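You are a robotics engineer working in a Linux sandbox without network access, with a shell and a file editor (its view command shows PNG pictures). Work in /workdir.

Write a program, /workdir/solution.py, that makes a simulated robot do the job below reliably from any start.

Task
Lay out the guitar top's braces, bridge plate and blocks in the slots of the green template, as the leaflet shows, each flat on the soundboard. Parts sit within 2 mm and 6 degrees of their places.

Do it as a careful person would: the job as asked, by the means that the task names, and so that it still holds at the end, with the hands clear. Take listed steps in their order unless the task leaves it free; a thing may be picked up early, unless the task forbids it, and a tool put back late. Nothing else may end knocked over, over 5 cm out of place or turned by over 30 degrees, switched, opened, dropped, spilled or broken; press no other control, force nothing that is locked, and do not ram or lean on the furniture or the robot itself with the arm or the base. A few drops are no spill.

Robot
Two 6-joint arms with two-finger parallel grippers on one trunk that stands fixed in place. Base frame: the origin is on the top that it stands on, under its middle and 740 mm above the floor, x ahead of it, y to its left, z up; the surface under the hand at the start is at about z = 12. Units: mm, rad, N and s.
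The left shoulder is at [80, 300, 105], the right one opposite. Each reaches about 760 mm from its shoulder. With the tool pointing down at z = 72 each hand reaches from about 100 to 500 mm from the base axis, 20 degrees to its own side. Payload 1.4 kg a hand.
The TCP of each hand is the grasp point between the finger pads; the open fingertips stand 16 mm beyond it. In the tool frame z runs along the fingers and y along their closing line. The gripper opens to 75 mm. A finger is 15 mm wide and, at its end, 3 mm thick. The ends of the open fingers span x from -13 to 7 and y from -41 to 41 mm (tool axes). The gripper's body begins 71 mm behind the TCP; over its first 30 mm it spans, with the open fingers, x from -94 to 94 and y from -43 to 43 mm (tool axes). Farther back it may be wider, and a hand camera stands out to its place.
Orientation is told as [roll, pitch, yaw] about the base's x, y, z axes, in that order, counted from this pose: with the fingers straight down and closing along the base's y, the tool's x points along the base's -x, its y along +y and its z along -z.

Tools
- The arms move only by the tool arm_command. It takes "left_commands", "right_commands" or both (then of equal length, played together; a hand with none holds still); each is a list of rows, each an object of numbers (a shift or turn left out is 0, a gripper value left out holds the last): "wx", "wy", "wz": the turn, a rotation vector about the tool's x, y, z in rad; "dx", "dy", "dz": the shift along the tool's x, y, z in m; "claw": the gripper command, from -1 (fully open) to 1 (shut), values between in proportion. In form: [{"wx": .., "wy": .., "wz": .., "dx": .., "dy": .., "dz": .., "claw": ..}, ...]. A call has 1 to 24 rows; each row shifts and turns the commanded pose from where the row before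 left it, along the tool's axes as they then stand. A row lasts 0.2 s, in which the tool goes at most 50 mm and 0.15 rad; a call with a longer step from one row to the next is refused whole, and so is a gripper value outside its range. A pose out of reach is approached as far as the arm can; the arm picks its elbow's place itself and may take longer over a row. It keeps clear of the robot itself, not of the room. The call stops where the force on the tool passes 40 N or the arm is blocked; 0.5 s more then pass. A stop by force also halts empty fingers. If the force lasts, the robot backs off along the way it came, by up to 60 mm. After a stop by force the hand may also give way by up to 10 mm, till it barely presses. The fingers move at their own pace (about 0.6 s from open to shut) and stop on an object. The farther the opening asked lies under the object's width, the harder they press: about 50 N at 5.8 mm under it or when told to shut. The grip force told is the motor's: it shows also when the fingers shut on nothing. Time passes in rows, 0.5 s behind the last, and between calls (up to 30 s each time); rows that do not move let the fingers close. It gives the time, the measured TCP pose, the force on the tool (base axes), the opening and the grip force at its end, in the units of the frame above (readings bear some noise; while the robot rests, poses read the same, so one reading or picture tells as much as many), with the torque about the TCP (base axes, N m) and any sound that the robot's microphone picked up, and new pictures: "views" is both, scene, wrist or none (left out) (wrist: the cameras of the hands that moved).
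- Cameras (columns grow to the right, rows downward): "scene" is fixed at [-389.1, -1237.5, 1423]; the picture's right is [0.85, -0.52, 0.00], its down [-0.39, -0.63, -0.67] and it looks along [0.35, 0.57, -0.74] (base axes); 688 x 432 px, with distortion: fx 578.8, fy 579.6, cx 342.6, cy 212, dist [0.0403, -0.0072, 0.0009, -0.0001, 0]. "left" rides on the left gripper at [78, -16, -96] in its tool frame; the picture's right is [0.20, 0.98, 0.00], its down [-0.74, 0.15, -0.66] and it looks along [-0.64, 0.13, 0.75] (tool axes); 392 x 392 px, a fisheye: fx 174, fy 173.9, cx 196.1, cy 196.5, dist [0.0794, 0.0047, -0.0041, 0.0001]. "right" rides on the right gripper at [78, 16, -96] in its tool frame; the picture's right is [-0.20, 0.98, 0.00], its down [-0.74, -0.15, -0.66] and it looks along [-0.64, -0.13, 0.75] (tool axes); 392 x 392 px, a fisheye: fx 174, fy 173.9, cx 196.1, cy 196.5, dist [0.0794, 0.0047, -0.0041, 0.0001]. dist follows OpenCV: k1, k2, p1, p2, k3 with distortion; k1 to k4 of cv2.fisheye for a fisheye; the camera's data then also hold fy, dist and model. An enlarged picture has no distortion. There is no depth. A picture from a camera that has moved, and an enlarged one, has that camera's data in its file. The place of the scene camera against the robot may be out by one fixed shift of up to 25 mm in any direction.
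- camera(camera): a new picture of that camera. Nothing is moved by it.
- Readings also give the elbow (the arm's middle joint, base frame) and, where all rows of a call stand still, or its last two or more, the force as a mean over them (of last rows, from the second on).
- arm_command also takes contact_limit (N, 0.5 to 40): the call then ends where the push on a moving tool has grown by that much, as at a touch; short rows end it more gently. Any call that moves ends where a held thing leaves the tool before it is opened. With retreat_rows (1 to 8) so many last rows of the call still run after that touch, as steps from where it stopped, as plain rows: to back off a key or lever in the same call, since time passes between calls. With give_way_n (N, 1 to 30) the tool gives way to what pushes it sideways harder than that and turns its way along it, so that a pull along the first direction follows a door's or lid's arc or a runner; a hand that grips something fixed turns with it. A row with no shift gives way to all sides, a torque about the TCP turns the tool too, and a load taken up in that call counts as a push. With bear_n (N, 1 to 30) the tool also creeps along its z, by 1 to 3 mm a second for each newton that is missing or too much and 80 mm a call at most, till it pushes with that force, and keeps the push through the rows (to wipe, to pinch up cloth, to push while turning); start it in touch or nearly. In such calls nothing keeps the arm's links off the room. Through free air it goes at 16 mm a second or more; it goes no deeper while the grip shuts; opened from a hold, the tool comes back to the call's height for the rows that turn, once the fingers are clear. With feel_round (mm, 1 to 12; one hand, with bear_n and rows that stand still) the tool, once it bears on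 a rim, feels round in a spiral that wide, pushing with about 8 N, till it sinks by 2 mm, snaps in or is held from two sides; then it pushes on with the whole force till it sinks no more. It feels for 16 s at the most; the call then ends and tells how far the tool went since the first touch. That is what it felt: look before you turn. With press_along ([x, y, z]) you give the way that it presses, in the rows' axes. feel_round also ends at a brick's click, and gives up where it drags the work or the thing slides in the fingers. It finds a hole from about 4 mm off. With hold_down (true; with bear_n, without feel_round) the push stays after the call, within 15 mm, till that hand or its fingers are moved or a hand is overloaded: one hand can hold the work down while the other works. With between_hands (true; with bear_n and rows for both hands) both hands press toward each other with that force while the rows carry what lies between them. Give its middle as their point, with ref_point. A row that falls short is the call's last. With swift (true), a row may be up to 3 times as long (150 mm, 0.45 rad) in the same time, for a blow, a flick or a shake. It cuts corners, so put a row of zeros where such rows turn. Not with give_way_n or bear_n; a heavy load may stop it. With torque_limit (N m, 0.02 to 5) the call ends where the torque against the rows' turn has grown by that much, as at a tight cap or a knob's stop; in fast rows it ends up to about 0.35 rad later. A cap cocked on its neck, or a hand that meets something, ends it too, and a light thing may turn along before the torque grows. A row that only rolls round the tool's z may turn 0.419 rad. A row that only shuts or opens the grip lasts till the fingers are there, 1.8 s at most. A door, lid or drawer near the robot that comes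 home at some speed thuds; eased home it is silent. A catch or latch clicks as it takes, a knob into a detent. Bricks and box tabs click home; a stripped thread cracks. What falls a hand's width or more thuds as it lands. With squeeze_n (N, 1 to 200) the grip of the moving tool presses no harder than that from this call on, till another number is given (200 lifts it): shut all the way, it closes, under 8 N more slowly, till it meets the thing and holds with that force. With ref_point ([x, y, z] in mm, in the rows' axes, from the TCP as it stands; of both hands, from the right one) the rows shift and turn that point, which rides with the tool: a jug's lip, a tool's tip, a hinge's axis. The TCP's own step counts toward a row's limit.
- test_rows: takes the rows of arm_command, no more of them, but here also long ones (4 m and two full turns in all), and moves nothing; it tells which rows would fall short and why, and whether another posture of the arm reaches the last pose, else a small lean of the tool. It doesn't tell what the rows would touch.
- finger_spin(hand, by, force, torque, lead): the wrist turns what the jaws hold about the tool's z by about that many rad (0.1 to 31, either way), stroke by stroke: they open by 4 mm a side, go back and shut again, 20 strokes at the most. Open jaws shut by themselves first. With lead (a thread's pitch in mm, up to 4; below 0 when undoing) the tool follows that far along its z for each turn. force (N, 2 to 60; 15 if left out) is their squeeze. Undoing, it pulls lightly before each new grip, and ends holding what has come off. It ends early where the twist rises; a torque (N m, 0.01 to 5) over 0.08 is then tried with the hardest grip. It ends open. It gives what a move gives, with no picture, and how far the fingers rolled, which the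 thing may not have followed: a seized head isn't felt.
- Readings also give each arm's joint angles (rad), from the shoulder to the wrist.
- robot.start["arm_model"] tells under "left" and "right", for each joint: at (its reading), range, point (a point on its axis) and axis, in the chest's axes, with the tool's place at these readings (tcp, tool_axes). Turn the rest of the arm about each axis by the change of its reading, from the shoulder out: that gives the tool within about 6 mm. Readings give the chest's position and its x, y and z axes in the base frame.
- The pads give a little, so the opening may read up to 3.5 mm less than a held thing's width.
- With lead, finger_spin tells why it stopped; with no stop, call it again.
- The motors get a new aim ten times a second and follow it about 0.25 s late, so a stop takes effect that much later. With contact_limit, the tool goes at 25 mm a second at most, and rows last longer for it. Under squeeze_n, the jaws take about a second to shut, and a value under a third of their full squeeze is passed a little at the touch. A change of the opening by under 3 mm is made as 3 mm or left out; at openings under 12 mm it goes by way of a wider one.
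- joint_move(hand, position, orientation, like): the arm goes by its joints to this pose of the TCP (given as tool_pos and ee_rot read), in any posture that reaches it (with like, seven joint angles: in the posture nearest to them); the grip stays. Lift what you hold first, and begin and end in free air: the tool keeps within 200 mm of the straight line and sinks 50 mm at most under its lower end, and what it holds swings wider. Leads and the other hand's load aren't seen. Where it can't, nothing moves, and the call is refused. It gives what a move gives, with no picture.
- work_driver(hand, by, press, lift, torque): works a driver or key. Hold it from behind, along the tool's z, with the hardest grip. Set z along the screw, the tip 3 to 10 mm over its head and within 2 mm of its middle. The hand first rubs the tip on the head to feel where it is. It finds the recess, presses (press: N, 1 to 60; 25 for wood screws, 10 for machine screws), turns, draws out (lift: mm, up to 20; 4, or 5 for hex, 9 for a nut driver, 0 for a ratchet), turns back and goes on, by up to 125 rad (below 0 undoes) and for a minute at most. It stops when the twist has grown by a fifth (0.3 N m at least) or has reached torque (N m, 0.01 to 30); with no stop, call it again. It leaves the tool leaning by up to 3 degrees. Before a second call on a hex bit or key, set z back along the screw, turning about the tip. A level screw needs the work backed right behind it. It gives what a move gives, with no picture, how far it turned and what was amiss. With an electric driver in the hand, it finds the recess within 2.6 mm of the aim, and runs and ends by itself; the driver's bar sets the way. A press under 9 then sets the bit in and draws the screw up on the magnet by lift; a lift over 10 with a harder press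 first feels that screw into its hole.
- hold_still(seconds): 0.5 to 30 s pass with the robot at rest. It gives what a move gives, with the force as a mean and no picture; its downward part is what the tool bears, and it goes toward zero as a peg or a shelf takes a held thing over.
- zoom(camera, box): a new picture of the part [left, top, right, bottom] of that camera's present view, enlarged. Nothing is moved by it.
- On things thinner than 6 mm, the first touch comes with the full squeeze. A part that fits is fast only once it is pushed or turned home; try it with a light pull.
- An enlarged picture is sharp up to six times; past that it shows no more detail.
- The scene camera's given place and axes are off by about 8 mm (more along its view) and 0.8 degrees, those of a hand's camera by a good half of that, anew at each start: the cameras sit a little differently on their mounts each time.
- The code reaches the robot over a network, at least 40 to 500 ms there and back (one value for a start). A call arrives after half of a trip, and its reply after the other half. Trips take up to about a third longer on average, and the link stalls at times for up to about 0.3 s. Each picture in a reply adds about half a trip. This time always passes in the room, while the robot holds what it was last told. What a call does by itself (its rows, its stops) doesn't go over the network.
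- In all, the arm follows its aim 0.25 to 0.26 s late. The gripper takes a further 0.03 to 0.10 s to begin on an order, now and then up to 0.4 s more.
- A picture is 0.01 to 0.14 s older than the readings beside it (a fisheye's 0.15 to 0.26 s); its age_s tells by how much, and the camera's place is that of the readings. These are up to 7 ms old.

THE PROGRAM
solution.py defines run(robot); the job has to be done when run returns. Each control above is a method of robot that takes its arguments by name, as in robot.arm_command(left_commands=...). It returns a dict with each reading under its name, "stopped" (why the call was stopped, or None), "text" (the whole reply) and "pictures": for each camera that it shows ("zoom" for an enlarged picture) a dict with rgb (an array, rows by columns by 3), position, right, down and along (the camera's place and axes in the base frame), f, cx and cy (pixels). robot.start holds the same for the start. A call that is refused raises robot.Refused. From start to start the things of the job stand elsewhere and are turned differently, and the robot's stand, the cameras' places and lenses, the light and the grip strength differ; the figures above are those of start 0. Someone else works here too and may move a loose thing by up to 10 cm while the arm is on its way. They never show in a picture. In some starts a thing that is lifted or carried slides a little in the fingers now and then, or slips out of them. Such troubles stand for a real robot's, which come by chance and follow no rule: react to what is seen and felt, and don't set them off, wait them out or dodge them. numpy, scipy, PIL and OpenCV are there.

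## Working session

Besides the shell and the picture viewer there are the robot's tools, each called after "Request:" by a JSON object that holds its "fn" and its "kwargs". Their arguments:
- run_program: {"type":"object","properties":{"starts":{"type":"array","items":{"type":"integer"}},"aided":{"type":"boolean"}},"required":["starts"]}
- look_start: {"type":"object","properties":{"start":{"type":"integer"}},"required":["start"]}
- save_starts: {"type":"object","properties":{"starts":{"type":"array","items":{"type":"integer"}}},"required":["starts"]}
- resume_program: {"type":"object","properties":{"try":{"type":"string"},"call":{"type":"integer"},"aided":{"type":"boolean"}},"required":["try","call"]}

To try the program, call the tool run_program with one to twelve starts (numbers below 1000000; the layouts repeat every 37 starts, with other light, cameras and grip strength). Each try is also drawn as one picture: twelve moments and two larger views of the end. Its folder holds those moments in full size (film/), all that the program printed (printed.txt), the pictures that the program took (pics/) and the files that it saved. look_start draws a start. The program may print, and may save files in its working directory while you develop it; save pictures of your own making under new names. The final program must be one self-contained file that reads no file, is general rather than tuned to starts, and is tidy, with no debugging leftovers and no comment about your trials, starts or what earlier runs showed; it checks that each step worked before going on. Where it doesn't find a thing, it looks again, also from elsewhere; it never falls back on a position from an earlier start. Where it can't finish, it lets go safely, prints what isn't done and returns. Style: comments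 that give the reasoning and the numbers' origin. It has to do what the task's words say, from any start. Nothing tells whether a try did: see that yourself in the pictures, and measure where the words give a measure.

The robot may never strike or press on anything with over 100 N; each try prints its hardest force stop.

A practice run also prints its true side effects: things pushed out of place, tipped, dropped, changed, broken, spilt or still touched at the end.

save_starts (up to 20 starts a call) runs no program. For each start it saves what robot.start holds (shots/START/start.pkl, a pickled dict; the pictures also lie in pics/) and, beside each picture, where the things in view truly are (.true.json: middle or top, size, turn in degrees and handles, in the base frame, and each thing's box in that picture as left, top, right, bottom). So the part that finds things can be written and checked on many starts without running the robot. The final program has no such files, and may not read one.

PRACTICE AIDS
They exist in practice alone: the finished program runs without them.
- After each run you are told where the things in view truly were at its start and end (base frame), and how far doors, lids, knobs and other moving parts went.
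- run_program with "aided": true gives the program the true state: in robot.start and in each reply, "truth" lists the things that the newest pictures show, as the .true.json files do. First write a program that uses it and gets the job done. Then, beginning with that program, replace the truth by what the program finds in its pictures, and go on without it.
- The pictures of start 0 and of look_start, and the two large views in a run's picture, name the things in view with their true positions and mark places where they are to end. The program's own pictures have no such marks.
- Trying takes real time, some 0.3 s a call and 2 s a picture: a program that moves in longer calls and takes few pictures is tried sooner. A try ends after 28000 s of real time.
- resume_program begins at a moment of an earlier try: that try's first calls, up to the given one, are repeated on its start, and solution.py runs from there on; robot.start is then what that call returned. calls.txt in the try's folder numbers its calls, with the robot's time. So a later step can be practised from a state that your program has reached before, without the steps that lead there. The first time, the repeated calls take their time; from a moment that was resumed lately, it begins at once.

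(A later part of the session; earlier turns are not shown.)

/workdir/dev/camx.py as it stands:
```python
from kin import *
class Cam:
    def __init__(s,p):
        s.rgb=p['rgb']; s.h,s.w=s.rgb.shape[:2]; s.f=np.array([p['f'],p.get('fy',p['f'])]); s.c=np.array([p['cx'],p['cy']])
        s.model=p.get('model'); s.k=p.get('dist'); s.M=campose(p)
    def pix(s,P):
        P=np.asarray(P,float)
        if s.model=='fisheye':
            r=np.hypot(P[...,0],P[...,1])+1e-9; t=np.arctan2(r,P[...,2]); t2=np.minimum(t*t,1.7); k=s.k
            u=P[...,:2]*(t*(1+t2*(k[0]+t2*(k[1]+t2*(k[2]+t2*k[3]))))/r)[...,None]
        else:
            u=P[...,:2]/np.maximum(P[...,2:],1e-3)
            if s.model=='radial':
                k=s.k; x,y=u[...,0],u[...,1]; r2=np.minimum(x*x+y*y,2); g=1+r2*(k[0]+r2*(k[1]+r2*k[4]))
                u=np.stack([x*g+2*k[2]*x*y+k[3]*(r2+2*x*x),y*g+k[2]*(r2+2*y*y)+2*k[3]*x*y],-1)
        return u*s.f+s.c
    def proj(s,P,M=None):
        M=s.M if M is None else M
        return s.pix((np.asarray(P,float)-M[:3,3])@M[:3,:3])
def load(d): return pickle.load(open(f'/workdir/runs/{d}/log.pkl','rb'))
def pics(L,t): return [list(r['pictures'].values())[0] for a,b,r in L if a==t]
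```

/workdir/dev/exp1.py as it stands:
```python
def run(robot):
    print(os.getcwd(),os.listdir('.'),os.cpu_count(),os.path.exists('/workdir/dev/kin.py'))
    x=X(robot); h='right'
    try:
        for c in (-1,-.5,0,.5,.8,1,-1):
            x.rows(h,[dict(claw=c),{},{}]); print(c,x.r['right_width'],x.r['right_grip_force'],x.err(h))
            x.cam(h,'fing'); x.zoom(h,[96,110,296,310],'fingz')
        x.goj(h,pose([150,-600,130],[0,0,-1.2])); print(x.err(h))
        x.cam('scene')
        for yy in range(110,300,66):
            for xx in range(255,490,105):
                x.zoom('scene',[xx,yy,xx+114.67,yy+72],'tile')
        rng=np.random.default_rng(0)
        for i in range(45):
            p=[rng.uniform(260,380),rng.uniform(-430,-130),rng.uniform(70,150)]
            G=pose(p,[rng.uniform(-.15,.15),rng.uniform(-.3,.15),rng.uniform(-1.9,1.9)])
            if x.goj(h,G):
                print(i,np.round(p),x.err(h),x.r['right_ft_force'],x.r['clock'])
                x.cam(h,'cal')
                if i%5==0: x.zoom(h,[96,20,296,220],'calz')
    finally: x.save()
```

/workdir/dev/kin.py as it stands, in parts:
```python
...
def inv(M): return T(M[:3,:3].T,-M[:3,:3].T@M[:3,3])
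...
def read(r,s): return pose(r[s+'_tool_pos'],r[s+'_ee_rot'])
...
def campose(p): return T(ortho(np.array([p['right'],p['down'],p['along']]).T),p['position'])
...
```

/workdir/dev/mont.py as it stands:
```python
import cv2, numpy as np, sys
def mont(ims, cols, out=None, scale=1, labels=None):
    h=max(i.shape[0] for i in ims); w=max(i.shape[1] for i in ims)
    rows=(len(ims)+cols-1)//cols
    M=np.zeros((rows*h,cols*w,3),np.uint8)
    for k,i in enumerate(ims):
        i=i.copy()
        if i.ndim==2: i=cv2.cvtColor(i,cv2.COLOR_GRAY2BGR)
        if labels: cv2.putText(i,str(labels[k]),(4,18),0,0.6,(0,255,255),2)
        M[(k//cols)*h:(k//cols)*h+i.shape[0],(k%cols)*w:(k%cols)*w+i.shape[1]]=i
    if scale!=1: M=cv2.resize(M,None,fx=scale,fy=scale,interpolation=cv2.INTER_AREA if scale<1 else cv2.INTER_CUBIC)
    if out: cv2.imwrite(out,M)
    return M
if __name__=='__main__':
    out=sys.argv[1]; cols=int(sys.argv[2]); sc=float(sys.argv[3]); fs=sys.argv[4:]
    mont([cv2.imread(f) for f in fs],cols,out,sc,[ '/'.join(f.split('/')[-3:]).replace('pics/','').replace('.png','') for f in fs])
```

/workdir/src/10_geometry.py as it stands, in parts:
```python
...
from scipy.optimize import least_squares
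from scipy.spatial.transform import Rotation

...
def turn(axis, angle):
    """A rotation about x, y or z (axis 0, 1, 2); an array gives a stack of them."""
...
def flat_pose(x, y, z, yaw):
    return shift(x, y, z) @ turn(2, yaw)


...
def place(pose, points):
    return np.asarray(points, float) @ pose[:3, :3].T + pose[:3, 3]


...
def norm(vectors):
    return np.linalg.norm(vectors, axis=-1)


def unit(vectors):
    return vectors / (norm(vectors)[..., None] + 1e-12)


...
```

Request:
{"fn": "run_program", "kwargs": {"starts": [19,1,32,4,7,36]}}

```text
start 19: the program ran to its end; ended at 94 s after 87 calls; force stops 0; side effects: none; picture: runs/008_start19/film.png
truly, at the start (base frame, mm): lower cross brace middle [257.0, -2.0, 8.0], turned 1.0 degrees; upper cross brace middle [181.0, -550.0, 8.0], turned 87.0 degrees; transverse bar middle [580.0, 165.0, 8.0], turned 86.0 degrees; flat brace middle [194.0, 65.0, 8.0], turned 17.0 degrees; long tone bar middle [508.0, -604.0, 7.0], turned -63.0 degrees; short tone bar middle [296.0, -589.0, 7.0], turned -16.0 degrees; long finger brace middle [357.0, 186.0, 6.0], turned 64.0 degrees; short finger brace middle [418.0, 5.0, 6.0], turned -93.0 degrees; long finger brace middle [244.0, -688.0, 6.0], turned 137.0 degrees; short finger brace middle [397.0, -706.0, 6.0], turned -158.0 degrees; bridge plate middle [424.0, -594.0, 10.0], turned -2.0 degrees; neck block middle [463.0, 10.0, 29.0], turned -8.0 degrees; end block middle [434.0, 144.0, 33.0], turned -24.0 degrees; pickup cover middle [429.0, 340.0, 12.0], turned -95.0 degrees; maple spacer middle [359.0, 285.0, 5.0], turned -87.0 degrees; pole piece middle [299.0, 315.0, 19.0], turned -90.0 degrees
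truly, at the end (base frame, mm): lower cross brace middle [257.0, -2.0, 8.0], turned 1.0 degrees; upper cross brace middle [181.0, -550.0, 8.0], turned 87.0 degrees; transverse bar middle [580.0, 165.0, 8.0], turned 86.0 degrees; flat brace middle [194.0, 65.0, 8.0], turned 17.0 degrees; long tone bar middle [508.0, -604.0, 7.0], turned -63.0 degrees; short tone bar middle [296.0, -589.0, 7.0], turned -16.0 degrees; long finger brace middle [357.0, 186.0, 6.0], turned 64.0 degrees; short finger brace middle [418.0, 5.0, 6.0], turned -93.0 degrees; long finger brace middle [244.0, -688.0, 6.0], turned 137.0 degrees; short finger brace middle [397.0, -706.0, 6.0], turned -158.0 degrees; bridge plate middle [424.0, -594.0, 10.0], turned -2.0 degrees; neck block middle [463.0, 10.0, 29.0], turned -8.0 degrees; end block middle [434.0, 144.0, 33.0], turned -24.0 degrees; bar magnet middle [247.0, 530.0, 5.0], turned -86.0 degrees; pole piece middle [254.0, 395.0, 19.0], turned -90.0 degrees; pickup base plate middle [254.0, 695.0, 18.0], turned -90.0 degrees

start 1: the program ran to its end; ended at 65 s after 79 calls; force stops 0; side effects: none; picture: runs/008_start1/film.png
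truly, at the start (base frame, mm): lower cross brace middle [538.0, 294.0, 8.0], turned -48.0 degrees; upper cross brace middle [162.0, -18.0, 8.0], turned -45.0 degrees; transverse bar middle [712.0, 381.0, 8.0], turned 140.0 degrees; flat brace middle [526.0, 373.0, 3.0], turned -49.0 degrees; long tone bar middle [246.0, 316.0, 7.0], turned -123.0 degrees; short tone bar middle [210.0, -239.0, 7.0], turned -121.0 degrees; long finger brace middle [651.0, 332.0, 6.0], turned -120.0 degrees; short finger brace middle [422.0, 593.0, 6.0], turned -108.0 degrees; long finger brace middle [54.0, -107.0, 6.0], turned 84.0 degrees; short finger brace middle [337.0, -205.0, 6.0], turned -65.0 degrees; bridge plate middle [160.0, -155.0, 10.0], turned -39.0 degrees; neck block middle [310.0, 539.0, 29.0], turned 148.0 degrees; end block middle [714.0, 284.0, 33.0], turned -31.0 degrees; leaflet middle [538.0, -52.0, 133.0], turned -133.0 degrees; pole piece middle [657.0, 581.0, 19.0], turned -135.0 degrees; pole piece middle [689.0, 549.0, 19.0], turned -135.0 degrees
truly, at the end (base frame, mm): lower cross brace middle [538.0, 294.0, 8.0], turned -48.0 degrees; upper cross brace middle [162.0, -18.0, 8.0], turned -45.0 degrees; transverse bar middle [712.0, 381.0, 8.0], turned 140.0 degrees; flat brace middle [526.0, 373.0, 3.0], turned -49.0 degrees; long tone bar middle [246.0, 316.0, 7.0], turned -123.0 degrees; short tone bar middle [210.0, -239.0, 7.0], turned -121.0 degrees; long finger brace middle [651.0, 332.0, 6.0], turned -120.0 degrees; short finger brace middle [422.0, 593.0, 6.0], turned -108.0 degrees; long finger brace middle [54.0, -107.0, 6.0], turned 84.0 degrees; short finger brace middle [337.0, -205.0, 6.0], turned -65.0 degrees; bridge plate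 middle [160.0, -155.0, 10.0], turned -39.0 degrees; neck block middle [310.0, 539.0, 29.0], turned 148.0 degrees; end block middle [714.0, 284.0, 33.0], turned -31.0 degrees; leaflet middle [538.0, -52.0, 133.0], turned -133.0 degrees
STOP stopped in row 5 (right hand): the arm was blocked; the commanded pose is now the measured one
STOP stopped in row 3 (right hand): the arm was blocked; the commanded pose is now the measured one
STOP stopped in row 2 (right hand): the arm was blocked (forearm on something outside); the commanded pose is now the measured one
STOP stopped in row 2 (right hand): the arm was blocked (forearm on something outside); the commanded pose is now the measured one
STOP stopped in row 2 (right hand): the arm was blocked; the commanded pose is now the measured one

start 32: the program ran to its end; ended at 93 s after 79 calls; force stops 0; side effects: none; picture: runs/008_start32/film.png
truly, at the start (base frame, mm): lower cross brace middle [350.0, 331.0, 8.0], turned -5.0 degrees; upper cross brace middle [446.0, -157.0, 8.0], turned 179.0 degrees; transverse bar middle [439.0, 373.0, 8.0], turned -3.0 degrees; flat brace middle [245.0, 457.0, 7.0], turned -4.0 degrees; long tone bar middle [231.0, -201.0, 7.0], turned 3.0 degrees; short tone bar middle [482.0, -330.0, 7.0], turned -4.0 degrees; short finger brace middle [149.0, 257.0, 6.0], turned 93.0 degrees; long finger brace middle [375.0, -241.0, 6.0], turned -95.0 degrees; short finger brace middle [533.0, -211.0, 6.0], turned -73.0 degrees; bridge plate middle [419.0, -247.0, 10.0], turned 0.0 degrees; neck block middle [361.0, 497.0, 29.0], turned 111.0 degrees; end block middle [432.0, 496.0, 33.0], turned -45.0 degrees; leaflet middle [624.0, 103.0, 133.0], turned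 -86.0 degrees; pole piece middle [299.0, 625.0, 19.0], turned -90.0 degrees; maple spacer middle [359.0, 635.0, 5.0], turned -87.0 degrees; pole piece middle [254.0, 625.0, 19.0], turned -90.0 degrees
truly, at the end (base frame, mm): lower cross brace middle [350.0, 331.0, 8.0], turned -5.0 degrees; upper cross brace middle [446.0, -157.0, 8.0], turned 179.0 degrees; transverse bar middle [439.0, 373.0, 8.0], turned -3.0 degrees; flat brace middle [245.0, 457.0, 7.0], turned -4.0 degrees; long tone bar middle [231.0, -201.0, 7.0], turned 3.0 degrees; short tone bar middle [482.0, -330.0, 7.0], turned -4.0 degrees; long finger brace middle [97.0, 463.0, 6.0], turned 145.0 degrees; short finger brace middle [149.0, 257.0, 6.0], turned 93.0 degrees; long finger brace middle [375.0, -241.0, 6.0], turned -95.0 degrees; short finger brace middle [533.0, -211.0, 6.0], turned -73.0 degrees; bridge plate middle [419.0, -247.0, 10.0], turned 0.0 degrees; neck block middle [361.0, 497.0, 29.0], turned 111.0 degrees; end block middle [432.0, 496.0, 33.0], turned -45.0 degrees; pole piece middle [254.0, 625.0, 19.0], turned -90.0 degrees; pole piece middle [254.0, 665.0, 19.0], turned -90.0 degrees; pole piece middle [299.0, 625.0, 19.0], turned -90.0 degrees

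start 4: the program ran to its end; ended at 104 s after 79 calls; force stops 0; side effects: none; picture: runs/008_start4/film.png
truly, at the start (base frame, mm): lower cross brace middle [260.0, 55.0, 8.0], turned -13.0 degrees; upper cross brace middle [40.0, -531.0, 8.0], turned 102.0 degrees; transverse bar middle [475.0, 121.0, 8.0], turned 3.0 degrees; flat brace middle [160.0, 154.0, 7.0], turned 12.0 degrees; long tone bar middle [430.0, -649.0, 7.0], turned -99.0 degrees; short tone bar middle [163.0, -464.0, 7.0], turned 115.0 degrees; long finger brace middle [507.0, 254.0, 6.0], turned 115.0 degrees; short finger brace middle [174.0, 207.0, 6.0], turned -130.0 degrees; long finger brace middle [265.0, -690.0, 6.0], turned -145.0 degrees; short finger brace middle [385.0, -453.0, 6.0], turned 51.0 degrees; bridge plate middle [369.0, -547.0, 10.0], turned 0.0 degrees; neck block middle [60.0, 84.0, 29.0], turned 0.0 degrees; end block middle [347.0, 237.0, 33.0], turned -17.0 degrees; pickup cover middle [379.0, 390.0, 12.0], turned -95.0 degrees; maple spacer middle [309.0, 335.0, 5.0], turned -87.0 degrees; pole piece middle [249.0, 325.0, 19.0], turned -90.0 degrees
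truly, at the end (base frame, mm): lower cross brace middle [260.0, 55.0, 8.0], turned -13.0 degrees; upper cross brace middle [40.0, -531.0, 8.0], turned 102.0 degrees; transverse bar middle [475.0, 121.0, 8.0], turned 3.0 degrees; flat brace middle [160.0, 154.0, 7.0], turned 12.0 degrees; long tone bar middle [430.0, -649.0, 7.0], turned -99.0 degrees; short tone bar middle [163.0, -464.0, 7.0], turned 115.0 degrees; long finger brace middle [507.0, 254.0, 6.0], turned 115.0 degrees; short finger brace middle [174.0, 207.0, 6.0], turned -130.0 degrees; long finger brace middle [265.0, -690.0, 6.0], turned -145.0 degrees; short finger brace middle [385.0, -453.0, 6.0], turned 51.0 degrees; bridge plate middle [369.0, -547.0, 10.0], turned 0.0 degrees; neck block middle [60.0, 84.0, 29.0], turned 0.0 degrees; end block middle [347.0, 237.0, 33.0], turned -17.0 degrees; pole piece middle [204.0, 445.0, 19.0], turned -90.0 degrees; bar magnet middle [197.0, 580.0, 5.0], turned -86.0 degrees; pole piece middle [249.0, 445.0, 19.0], turned -90.0 degrees

start 7: the program ran to its end; ended at 74 s after 79 calls; force stops 0; side effects: none; picture: runs/008_start7/film.png
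truly, at the start (base frame, mm): lower cross brace middle [256.0, -82.0, 8.0], turned -3.0 degrees; upper cross brace middle [95.0, -588.0, 8.0], turned 90.0 degrees; transverse bar middle [190.0, 73.0, 8.0], turned -19.0 degrees; flat brace middle [343.0, -33.0, 3.0], turned 1.0 degrees; long tone bar middle [371.0, -672.0, 7.0], turned 82.0 degrees; short tone bar middle [285.0, -739.0, 7.0], turned 89.0 degrees; long finger brace middle [640.0, -62.0, 6.0], turned -63.0 degrees; short finger brace middle [297.0, -117.0, 6.0], turned 13.0 degrees; long finger brace middle [100.0, -788.0, 6.0], turned 107.0 degrees; short finger brace middle [48.0, -604.0, 6.0], turned -165.0 degrees; bridge plate middle [419.0, -697.0, 10.0], turned 0.0 degrees; neck block middle [508.0, 110.0, 29.0], turned 103.0 degrees; end block middle [466.0, 28.0, 33.0], turned -36.0 degrees; pickup cover middle [429.0, 240.0, 12.0], turned -95.0 degrees; maple spacer middle [359.0, 285.0, 5.0], turned -93.0 degrees; pole piece middle [299.0, 295.0, 19.0], turned -90.0 degrees
truly, at the end (base frame, mm): lower cross brace middle [256.0, -82.0, 8.0], turned -3.0 degrees; upper cross brace middle [95.0, -588.0, 8.0], turned 90.0 degrees; transverse bar middle [190.0, 73.0, 8.0], turned -19.0 degrees; flat brace middle [343.0, -33.0, 3.0], turned 1.0 degrees; long tone bar middle [371.0, -672.0, 7.0], turned 82.0 degrees; short tone bar middle [285.0, -739.0, 7.0], turned 89.0 degrees; long finger brace middle [640.0, -62.0, 6.0], turned -63.0 degrees; short finger brace middle [297.0, -117.0, 6.0], turned 13.0 degrees; long finger brace middle [100.0, -788.0, 6.0], turned 107.0 degrees; short finger brace middle [48.0, -604.0, 6.0], turned -165.0 degrees; bridge plate middle [419.0, -697.0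, 10.0], turned 0.0 degrees; neck block middle [508.0, 110.0, 29.0], turned 103.0 degrees; end block middle [466.0, 28.0, 33.0], turned -36.0 degrees; pickup base plate middle [254.0, 595.0, 18.0], turned -90.0 degrees; bar magnet middle [247.0, 430.0, 5.0], turned -86.0 degrees; wound coil middle [334.0, 595.0, 6.0], turned -94.0 degrees

start 36: the program ran to its end; ended at 77 s after 79 calls; force stops 0; side effects: none; picture: runs/008_start36/film.png
truly, at the start (base frame, mm): lower cross brace middle [370.0, -172.0, 8.0], turned -12.0 degrees; upper cross brace middle [345.0, -707.0, 8.0], turned -1.0 degrees; transverse bar middle [126.0, -144.0, 8.0], turned -77.0 degrees; flat brace middle [281.0, -106.0, 11.0], turned -5.0 degrees; long tone bar middle [301.0, -743.0, 7.0], turned -5.0 degrees; short tone bar middle [87.0, -640.0, 7.0], turned 121.0 degrees; long finger brace middle [428.0, -28.0, 6.0], turned 76.0 degrees; short finger brace middle [362.0, -17.0, 6.0], turned 141.0 degrees; long finger brace middle [351.0, -894.0, 6.0], turned -107.0 degrees; short finger brace middle [164.0, -612.0, 6.0], turned -3.0 degrees; bridge plate middle [419.0, -797.0, 10.0], turned 0.0 degrees; neck block middle [608.0, -162.0, 29.0], turned 172.0 degrees; end block middle [479.0, -35.0, 33.0], turned 27.0 degrees; maple spacer middle [359.0, 185.0, 5.0], turned -93.0 degrees; pole piece middle [299.0, 195.0, 19.0], turned -90.0 degrees; leaflet middle [588.0, 330.0, 133.0], turned -90.0 degrees
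truly, at the end (base frame, mm): lower cross brace middle [370.0, -172.0, 8.0], turned -12.0 degrees; upper cross brace middle [345.0, -707.0, 8.0], turned -1.0 degrees; transverse bar middle [126.0, -144.0, 8.0], turned -77.0 degrees; flat brace middle [281.0, -106.0, 11.0], turned -5.0 degrees; long tone bar middle [301.0, -743.0, 7.0], turned -5.0 degrees; short tone bar middle [87.0, -640.0, 7.0], turned 121.0 degrees; long finger brace middle [428.0, -28.0, 6.0], turned 76.0 degrees; short finger brace middle [362.0, -17.0, 6.0], turned 141.0 degrees; long finger brace middle [351.0, -894.0, 6.0], turned -107.0 degrees; short finger brace middle [164.0, -612.0, 6.0], turned -3.0 degrees; bridge plate middle [419.0, -797.0, 10.0], turned 0.0 degrees; neck block middle [608.0, -162.0, 29.0], turned 172.0 degrees; end block middle [479.0, -35.0, 33.0], turned 27.0 degrees; pickup base plate middle [254.0, 495.0, 18.0], turned -90.0 degrees; wound coil middle [334.0, 495.0, 6.0], turned -94.0 degrees; bar magnet middle [247.0, 330.0, 5.0], turned -86.0 degrees
```

```bash
cd /workdir/dev; python3 - <<'E'
from camx import *
from mont import mont
L=load('008_start19')
g=lambda t:[p['rgb'][...,::-1] for p in pics(L,t)]
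a=[i[:,150:540] for i in g('side')]
mont([g('survey')[i] for i in(3,4,5,8)]+[g('surveyz')[i] for i in(3,4,5,8)]+a,4,'../view/a.png')
import glob
mont([cv2.imread(f) for f in sorted(glob.glob('../runs/008_start1/film/*'))[1:12:3]],4,'../view/b.png',.6)
E
```

```text
(no output)
```

View /workdir/view/a.png

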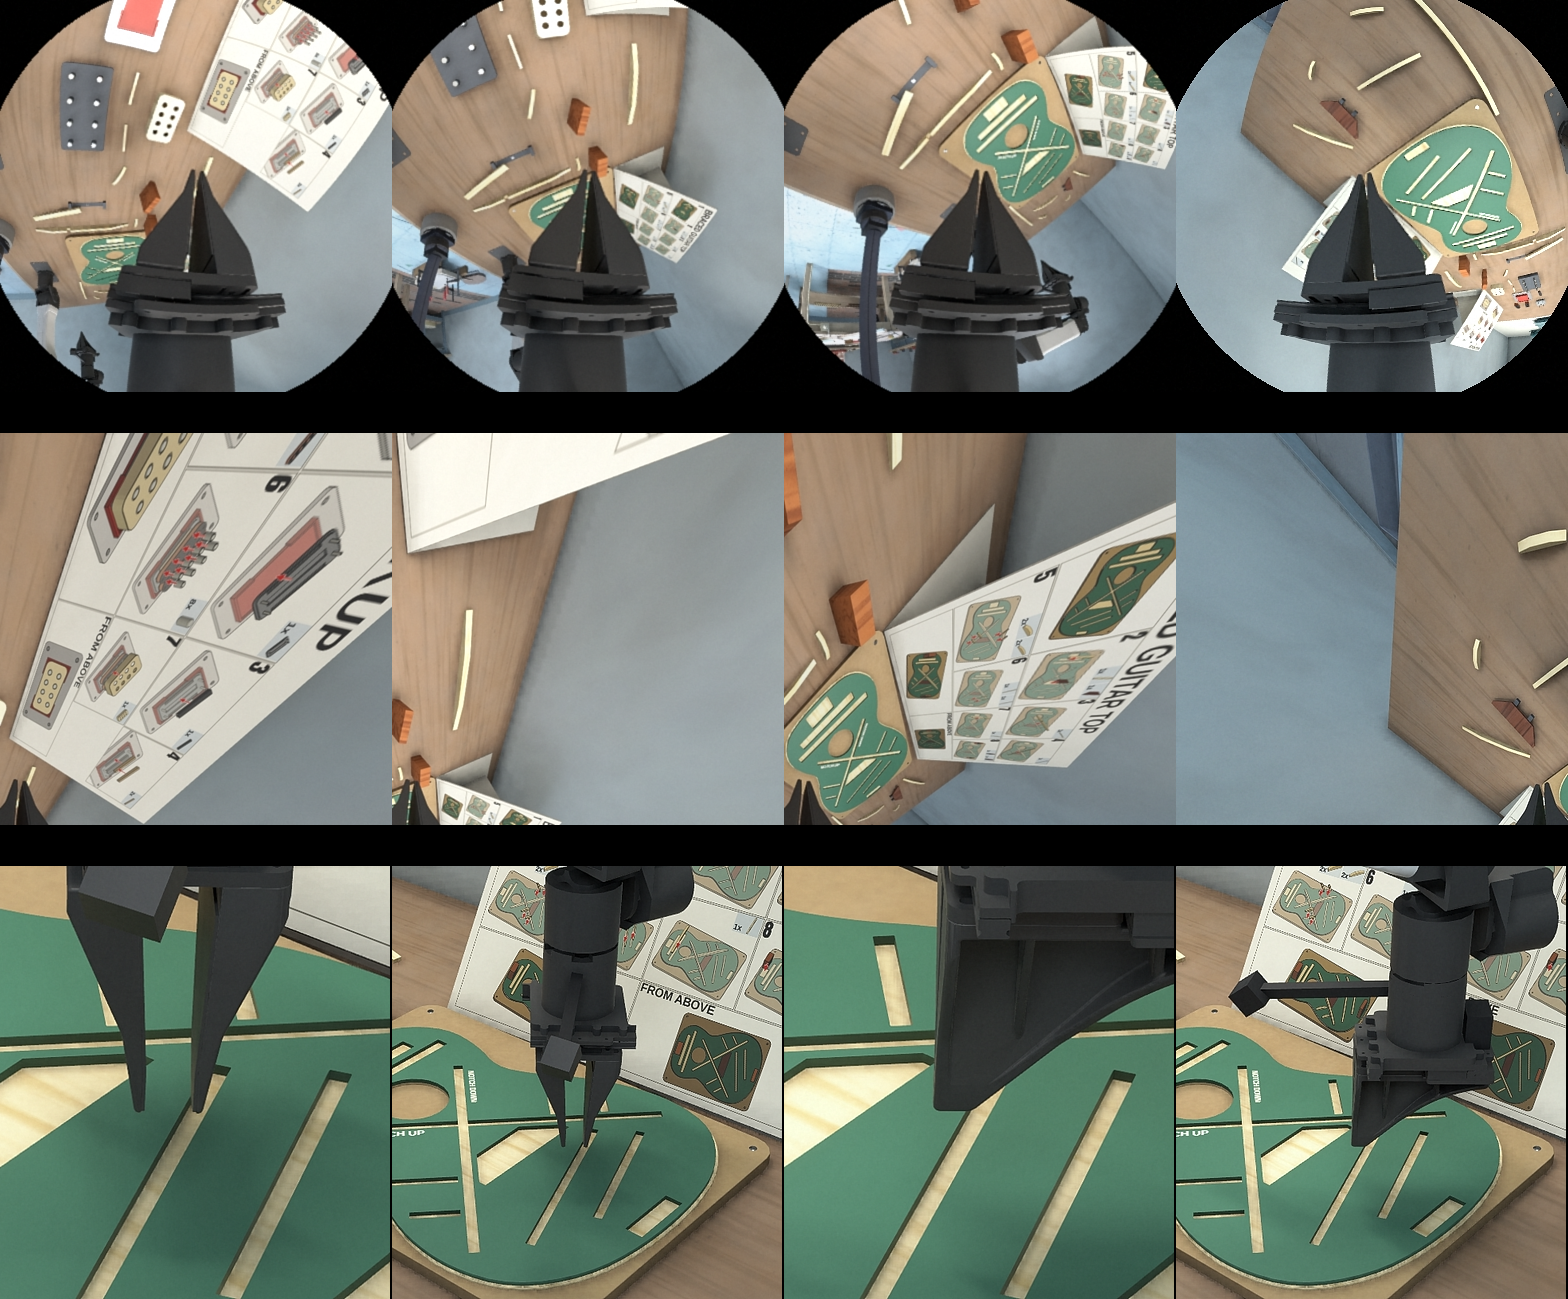

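View /workdir/view/b.png

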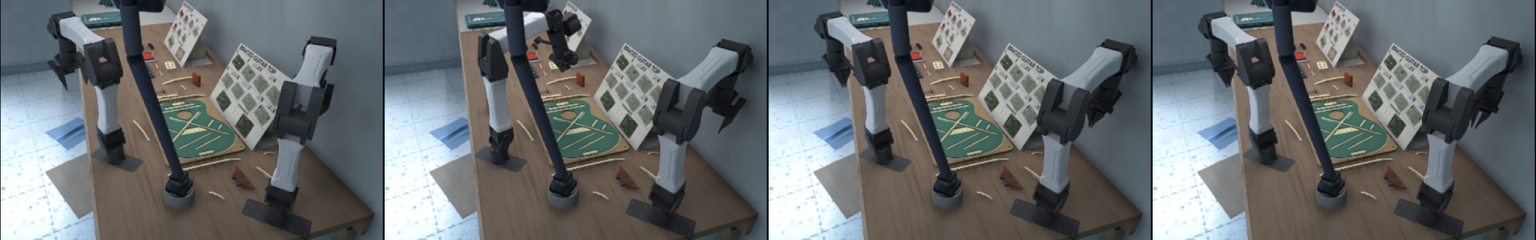

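```bash
cd /workdir
cat > src/20_kit.py <<'E'


# ----------------------------------------------------------------------------------------------
# The kit, measured in enlarged pictures of the parts and the template.
# A part's frame lies in the middle of its underside: x along it, y across it (the way it is
# gripped), z up. The template's frame lies on its upper face where the two long slots cross,
# with x toward the end block.
# ----------------------------------------------------------------------------------------------

TEMPLATE_HEIGHT = 19.0  # upper face over the bench
SLOT_DEPTH = 4.0
BOARD = (np.array([-190.0, -159.0, -TEMPLATE_HEIGHT]), np.array([230.0, 159.0, 0.0]))  # with all on it
SOUND_HOLE = (-64.0, 35.0)  # x of its middle, radius
HALF_OUTLINE = np.array([
    (-183.1, 0.0), (-182.5, 24.0), (-181.0, 43.0), (-178.7, 58.5), (-176.1, 69.8), (-171.6, 80.4),
    (-164.6, 90.8), (-155.6, 99.9), (-145.4, 107.4), (-135.2, 112.4), (-123.1, 115.6), (-110.5, 116.1),
    (-98.0, 114.4), (-86.6, 112.0), (-75.5, 108.8), (-65.8, 105.1), (-56.2, 100.5), (-47.0, 97.9),
    (-37.5, 97.1), (-29.5, 98.2), (-20.5, 101.3), (-12.2, 104.9), (-3.4, 109.3), (5.5, 114.4),
    (14.0, 119.9), (23.6, 125.4), (35.4, 131.4), (45.4, 136.0), (57.3, 140.8), (68.5, 144.4),
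    (81.1, 147.5), (93.0, 149.6), (105.7, 150.9), (119.4, 150.9), (131.4, 149.7), (143.3, 147.3),
    (156.3, 143.4), (167.8, 137.8), (178.5, 130.0), (188.2, 120.4), (197.0, 108.8), (203.9, 97.4),
    (210.0, 84.4), (214.8, 70.5), (218.2, 55.6), (220.5, 41.0), (222.1, 25.2), (222.9, 10.0), (223.0, 0.0)])
OUTLINE = np.vstack([HALF_OUTLINE, HALF_OUTLINE[-2:0:-1] * [1, -1]])
NOTCH_X = -40.0  # both cross braces are notched 100 mm from their end at the sound hole
EDGE_ROUNDING = 0.6


class Shape:
    """A convex wooden part. Its top slopes down over `taper` mm to a height of `toe` at the ends."""

    def __init__(self, name, size, wood, taper=0.0, toe=0.0, notch=None, footprint=None, play=(0.6, 0.4)):
        self.name, self.wood, self.notch, self.taper = name, wood, notch, taper
        self.size = np.array(size, float)
        self.length, self.width, self.height = self.size
        self.play = np.array(play)  # room in its slot at each end and each side
        self.reversible = notch is None and footprint is None
        if footprint is None:
            footprint = np.array([(1, 1), (-1, 1), (-1, -1), (1, -1)]) * self.size[:2] / 2
        self.footprint = np.array(footprint, float)
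        levels = [(0, 0), (0, toe), (taper, self.height)] if taper else [(0, 0), (0, self.height)]
        self.corners = np.array([(x - np.sign(x) * inset, y, z) for inset, z in levels for x, y in self.footprint])
        self.middle = np.array([0, 0, self.height / 2])
        hull = ConvexHull(self.corners)
        self.planes = np.unique(hull.equations.round(6), axis=0)
        # Points along all edges, each with the edge's direction and the normals of its two faces.
        on_plane = np.abs(self.corners @ self.planes[:, :3].T + self.planes[:, 3]) < 1e-2
        samples = []
        for i, j in itertools.combinations(range(len(self.corners)), 2):
            faces = self.planes[on_plane[i] & on_plane[j], :3]
            if len(faces) == 2:
                span = self.corners[j] - self.corners[i]
                count = int(np.clip(np.sqrt(4 * norm(span)), 2, norm(span) / 1.2))
                for along in np.linspace(1.2, norm(span) - 1.2, count):
                    samples.append([self.corners[i] + unit(span) * along, unit(span), *faces])
        self.edge_points, self.edge_ways, self.faces_a, self.faces_b = np.transpose(samples, (1, 0, 2))

    def distance(self, points):
        """About how far points (in the part's frame) lie outside it; never too much."""
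        return (points @ self.planes[:, :3].T + self.planes[:, 3]).max(-1)


FLAT_BRACE = Shape("flat brace", (140, 15, 6.5), "pale")
BRIDGE_PLATE = Shape("bridge plate", (112, 34, 4), "red", play=(0.5, 0.5),
                     footprint=[(56, -17), (56, -11), (28, 17), (-28, 17), (-56, -11), (-56, -17)])
LOWER_CROSS = Shape("lower cross brace", (280, 8, 16), "pale", 60, 5, notch="up")
UPPER_CROSS = Shape("upper cross brace", (280, 8, 16), "pale", 60, 5, notch="down")
LONG_FINGER = Shape("long finger brace", (58, 7, 12), "pale", 18, 5)
SHORT_FINGER = Shape("short finger brace", (40, 7, 12), "pale", 12, 5)
LONG_TONE = Shape("long tone bar", (170, 7, 14), "pale", 50, 5)
SHORT_TONE = Shape("short tone bar", (130, 7, 14), "pale", 40, 5)
TRANSVERSE = Shape("transverse bar", (190, 12, 16), "pale", 57, 5)
NECK_BLOCK = Shape("neck block", (56, 26, 58), "red", play=(0.4, 0.6))
END_BLOCK = Shape("end block", (56, 15, 66), "red", play=(0.4, 0.6))


class Slot:
    def __init__(self, shape, turned, x, y, yaw):
        """A slot at (x, y, yaw in degrees) in the template's axes turned by so many degrees."""
        self.shape = shape
        self.seat = turn(2, np.radians(turned)) @ flat_pose(x, y, -SLOT_DEPTH, np.radians(yaw))
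        rim = shape.footprint * (1 + 2 * shape.play / shape.size[:2])
        self.rim = place(self.seat, np.c_[rim, np.zeros(len(rim))])[:, :2]


# In the order of the leaflet's steps 2 to 8.
SLOTS = [
    Slot(FLAT_BRACE, 0, -137, 0, 90), Slot(BRIDGE_PLATE, 0, 59, 0, 90),
    Slot(LOWER_CROSS, 45, 40, 0, 0),
    Slot(UPPER_CROSS, -45, 40, 0, 0),
    Slot(LONG_FINGER, 45, 84, 38, 90), Slot(SHORT_FINGER, 45, 130, 29, 90),
    Slot(LONG_FINGER, -45, 84, -38, 90), Slot(SHORT_FINGER, -45, 130, -29, 90),
    Slot(LONG_TONE, 0, 125, -12, -70), Slot(SHORT_TONE, 0, 152, 30, -70),
    Slot(TRANSVERSE, 0, -114, 0, 90),
    Slot(NECK_BLOCK, 0, -163, 0, 90), Slot(END_BLOCK, 0, 208, 0, 90),
]
SHAPES = list(dict.fromkeys(slot.shape for slot in SLOTS))
E
sed -i 's/^from scipy.spatial.transform import Rotation/from scipy.spatial import ConvexHull\nfrom scipy.spatial.transform import Rotation/' src/10_geometry.py
cat > dev/an4.py <<'E'
# fingertip apex in the told tool frame
from camx import *
from mont import mont
from scipy.optimize import least_squares
np.set_printoptions(suppress=True,linewidth=160,precision=2)
def tips(c,HE,w,win):
    G=cv2.GaussianBlur(c.rgb[...,1].astype(np.float32),(0,0),.7); out=[]
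    for s in(-1,1):
        P=np.array([[5.5,s*(w/2+1.5),14.7],[5.5,s*(w/2+1.5),15.7],[5.5,s*(w/2+1.5)+1,14.7],[7,s*(w/2+10),-22]]); u=c.proj(P,HE)
        px=np.linalg.norm(u[2]-u[0]); side=(u[2]-u[0])/px; up=np.array([side[1],-side[0]])
        lev=np.percentile(G[G>3],10); m=(G<lev*1.5+15).astype(np.uint8); m=cv2.morphologyEx(m,cv2.MORPH_OPEN,np.ones((3,3),np.uint8) if px>2 else np.ones((1,1),np.uint8))
        n,l=cv2.connectedComponents(m); m=np.isin(l,np.unique(l[-1]))&(m>0)
        p=np.argwhere(m)[:,::-1]; p=p[(abs((p-u[0])@side)<win*px)&(abs((p-u[0])@up)<20*px)]; h=p@up; top=h.max()
        q=p[h>top-1.5*px].mean(0); out.append(q+up*(top-q@up))
    return np.array(out)
R={'left':[],'right':[]}
for s in range(40):
    st=pickle.load(open(f'../shots/{s}/start.pkl','rb'))
    for h in R:
        c=Cam(st['pictures'][h]); HE=inv(read(st,h))@c.M; 
        try: u=tips(c,HE,75,16)
        except Exception: continue
        r=least_squares(lambda x:(c.proj(np.array([[0,-39,0],[0,39,0]])+x,HE)-u).ravel(),np.zeros(3))
        if abs(r.fun).max()<1.2: R[h].append(r.x)
for h in R: print(h,len(R[h]),np.median(R[h],0),np.std(R[h],0),np.min(R[h],0),np.max(R[h],0))
ims=[]
for run in(19,32,4,7,36):
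    L=load(f'008_start{run}')
    for a,b,r in L:
        if a=='fingz':
            h=b[0]; c=Cam(r['pictures']['zoom']); w=b[1][h+'_width']; HE=inv(read(L[0][2],h))@campose(L[0][2]['pictures'][h]); im=c.rgb[...,::-1].copy()
            if w>20:
                u=tips(c,HE,w,16); rr=least_squares(lambda x:(c.proj(np.array([[0,-w/2-1.5,0],[0,w/2+1.5,0]])+x,HE)-u).ravel(),np.zeros(3)); print(run,h,w,rr.x,rr.fun)
                for p in u: cv2.circle(im,p.round().astype(int),2,(0,0,255),-1)
            if w>60: ims.append(im)
mont(ims,5,'../view/a.png',.8)
E
cd dev; python3 an4.py
```

```text
left 28 [ 7.18  0.07 14.34] [5.51 3.49 5.7 ] [-6.02 -7.16  5.17] [23.9   7.96 30.33]
right 26 [ 7.39 -1.09 12.7 ] [ 6.27  3.65 10.89] [ 1.29 -7.98  1.22] [32.58  8.47 54.3 ]
19 left 75.0 [10.28 -1.2  13.38] [ 0.   -0.02 -0.    0.02]
19 left 38.0 [10.31 -1.13 13.26] [-0.03  0.15  0.03 -0.16]
19 right 75.0 [19.39 -4.6  -0.54] [ 1.57  8.86 -1.44 -8.08]
19 right 38.0 [28.85 -2.87 -7.81] [  5.    27.24  -4.74 -25.81]
32 left 74.8 [ 3.18  2.47 17.83] [ 0.02 -0.14 -0.03  0.15]
32 left 37.6 [ 9.44  2.07 25.55] [  5.42 -29.67  -5.64  30.87]
32 right 75.0 [ 5.92  0.74 19.11] [-0.07 -0.42  0.07  0.39]
32 right 38.0 [ 6.48  0.79 18.59] [ 0.02  0.13 -0.02 -0.12]
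4 left 75.0 [11.33 -4.23 35.81] [ -3.2   16.88   3.44 -18.15]
4 left 38.1 [ 25.71 -10.29  -5.81] [ -2.78  15.35   2.93 -16.2 ]
4 right 75.0 [ 5.36 -2.75 15.44] [ 0.    0.02 -0.   -0.02]
4 right 38.1 [-82.78 -32.64 200.51] [  4.59  24.69  -4.51 -24.29]
7 left 74.9 [23.72  1.47 21.17] [-0.41  2.13  0.45 -2.31]
7 left 37.8 [22.53  0.49 23.53] [-0.22  1.16  0.23 -1.21]
7 right 74.5 [25.01 -9.56 14.44] [-1.81 -9.42  1.67  8.66]
7 right 37.4 [-7.8   7.68 68.38] [ -3.95 -21.03   3.84  20.42]
36 left 75.1 [9.26 1.89 5.37] [-0.07  0.39  0.07 -0.42]
36 left 38.1 [ 9.3   7.65 52.02] [-0.27  1.4   0.28 -1.45]
36 right 74.8 [21.39 -7.12  7.08] [  4.57  24.57  -4.19 -22.49]
36 right 37.7 [ 7.95 -4.64 17.26] [ 0.05  0.3  -0.05 -0.29]
```

View /workdir/view/a.png

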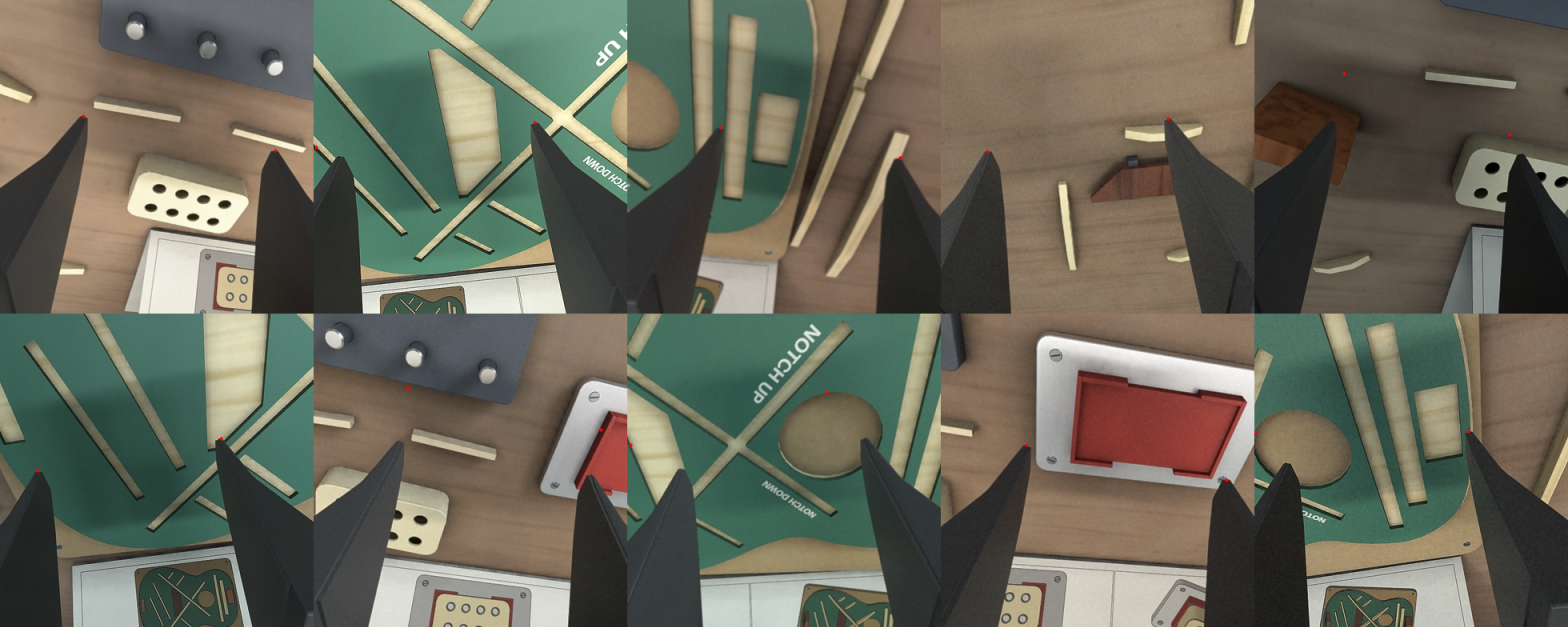

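```bash
cd /workdir/dev; python3 - <<'E'
from camx import *
from mont import mont
L=load('008_start19'); S=[(b,r) for a,b,r in L if a=='side']; ims=[]
for (b,r),ax,tip,P0 in((S[0],1,(150+168,1112-866),(5,0,15.5)),(S[2],0,(150+952-784,1110-866),(0,0,16))):
    c=Cam(r['pictures']['zoom']); M=inv(read(b[1],'right'))@c.M
    d=M[:3,:3]@np.r_[(np.array(tip)-c.c)/c.f,1]; d/=np.linalg.norm(d); M[:3,3]=P0-d*np.linalg.norm(M[:3,3]-P0); print(M[:3,3],b[1]['right_width'])
    A,Z=np.meshgrid(np.arange(-30,30,.125) if ax else np.arange(-80,20,.125),np.arange(-65,20,.125))
    P=np.stack([0*A+7,A,Z] if ax else [A,0*A,Z],-1)
    im=cv2.remap(c.rgb,c.proj(P,M).astype(np.float32),None,cv2.INTER_CUBIC); im=(255*(im/255.)**.6).astype(np.uint8)[...,::-1].copy()
    for a in range(-80,30,10):
        x=int((a-A[0,0])*8); cv2.line(im,(x,0),(x,im.shape[0]),(255,255,0)); cv2.putText(im,str(a),(x+2,12),0,.4,(0,255,255))
    for z in range(-64,20,10):
        y=int((z+65)*8); cv2.line(im,(0,y),(im.shape[1],y),(255,255,0)); cv2.putText(im,str(z),(2,y-2),0,.4,(0,255,255))
    ims.append(im)
cv2.imwrite('../view/a.png',np.hstack(ims))
E
```

```text
[ 818.13622146   32.89842307 -548.84824615] 14.6
[  40.78861201 -810.80070463 -554.88549054] 0.0
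```

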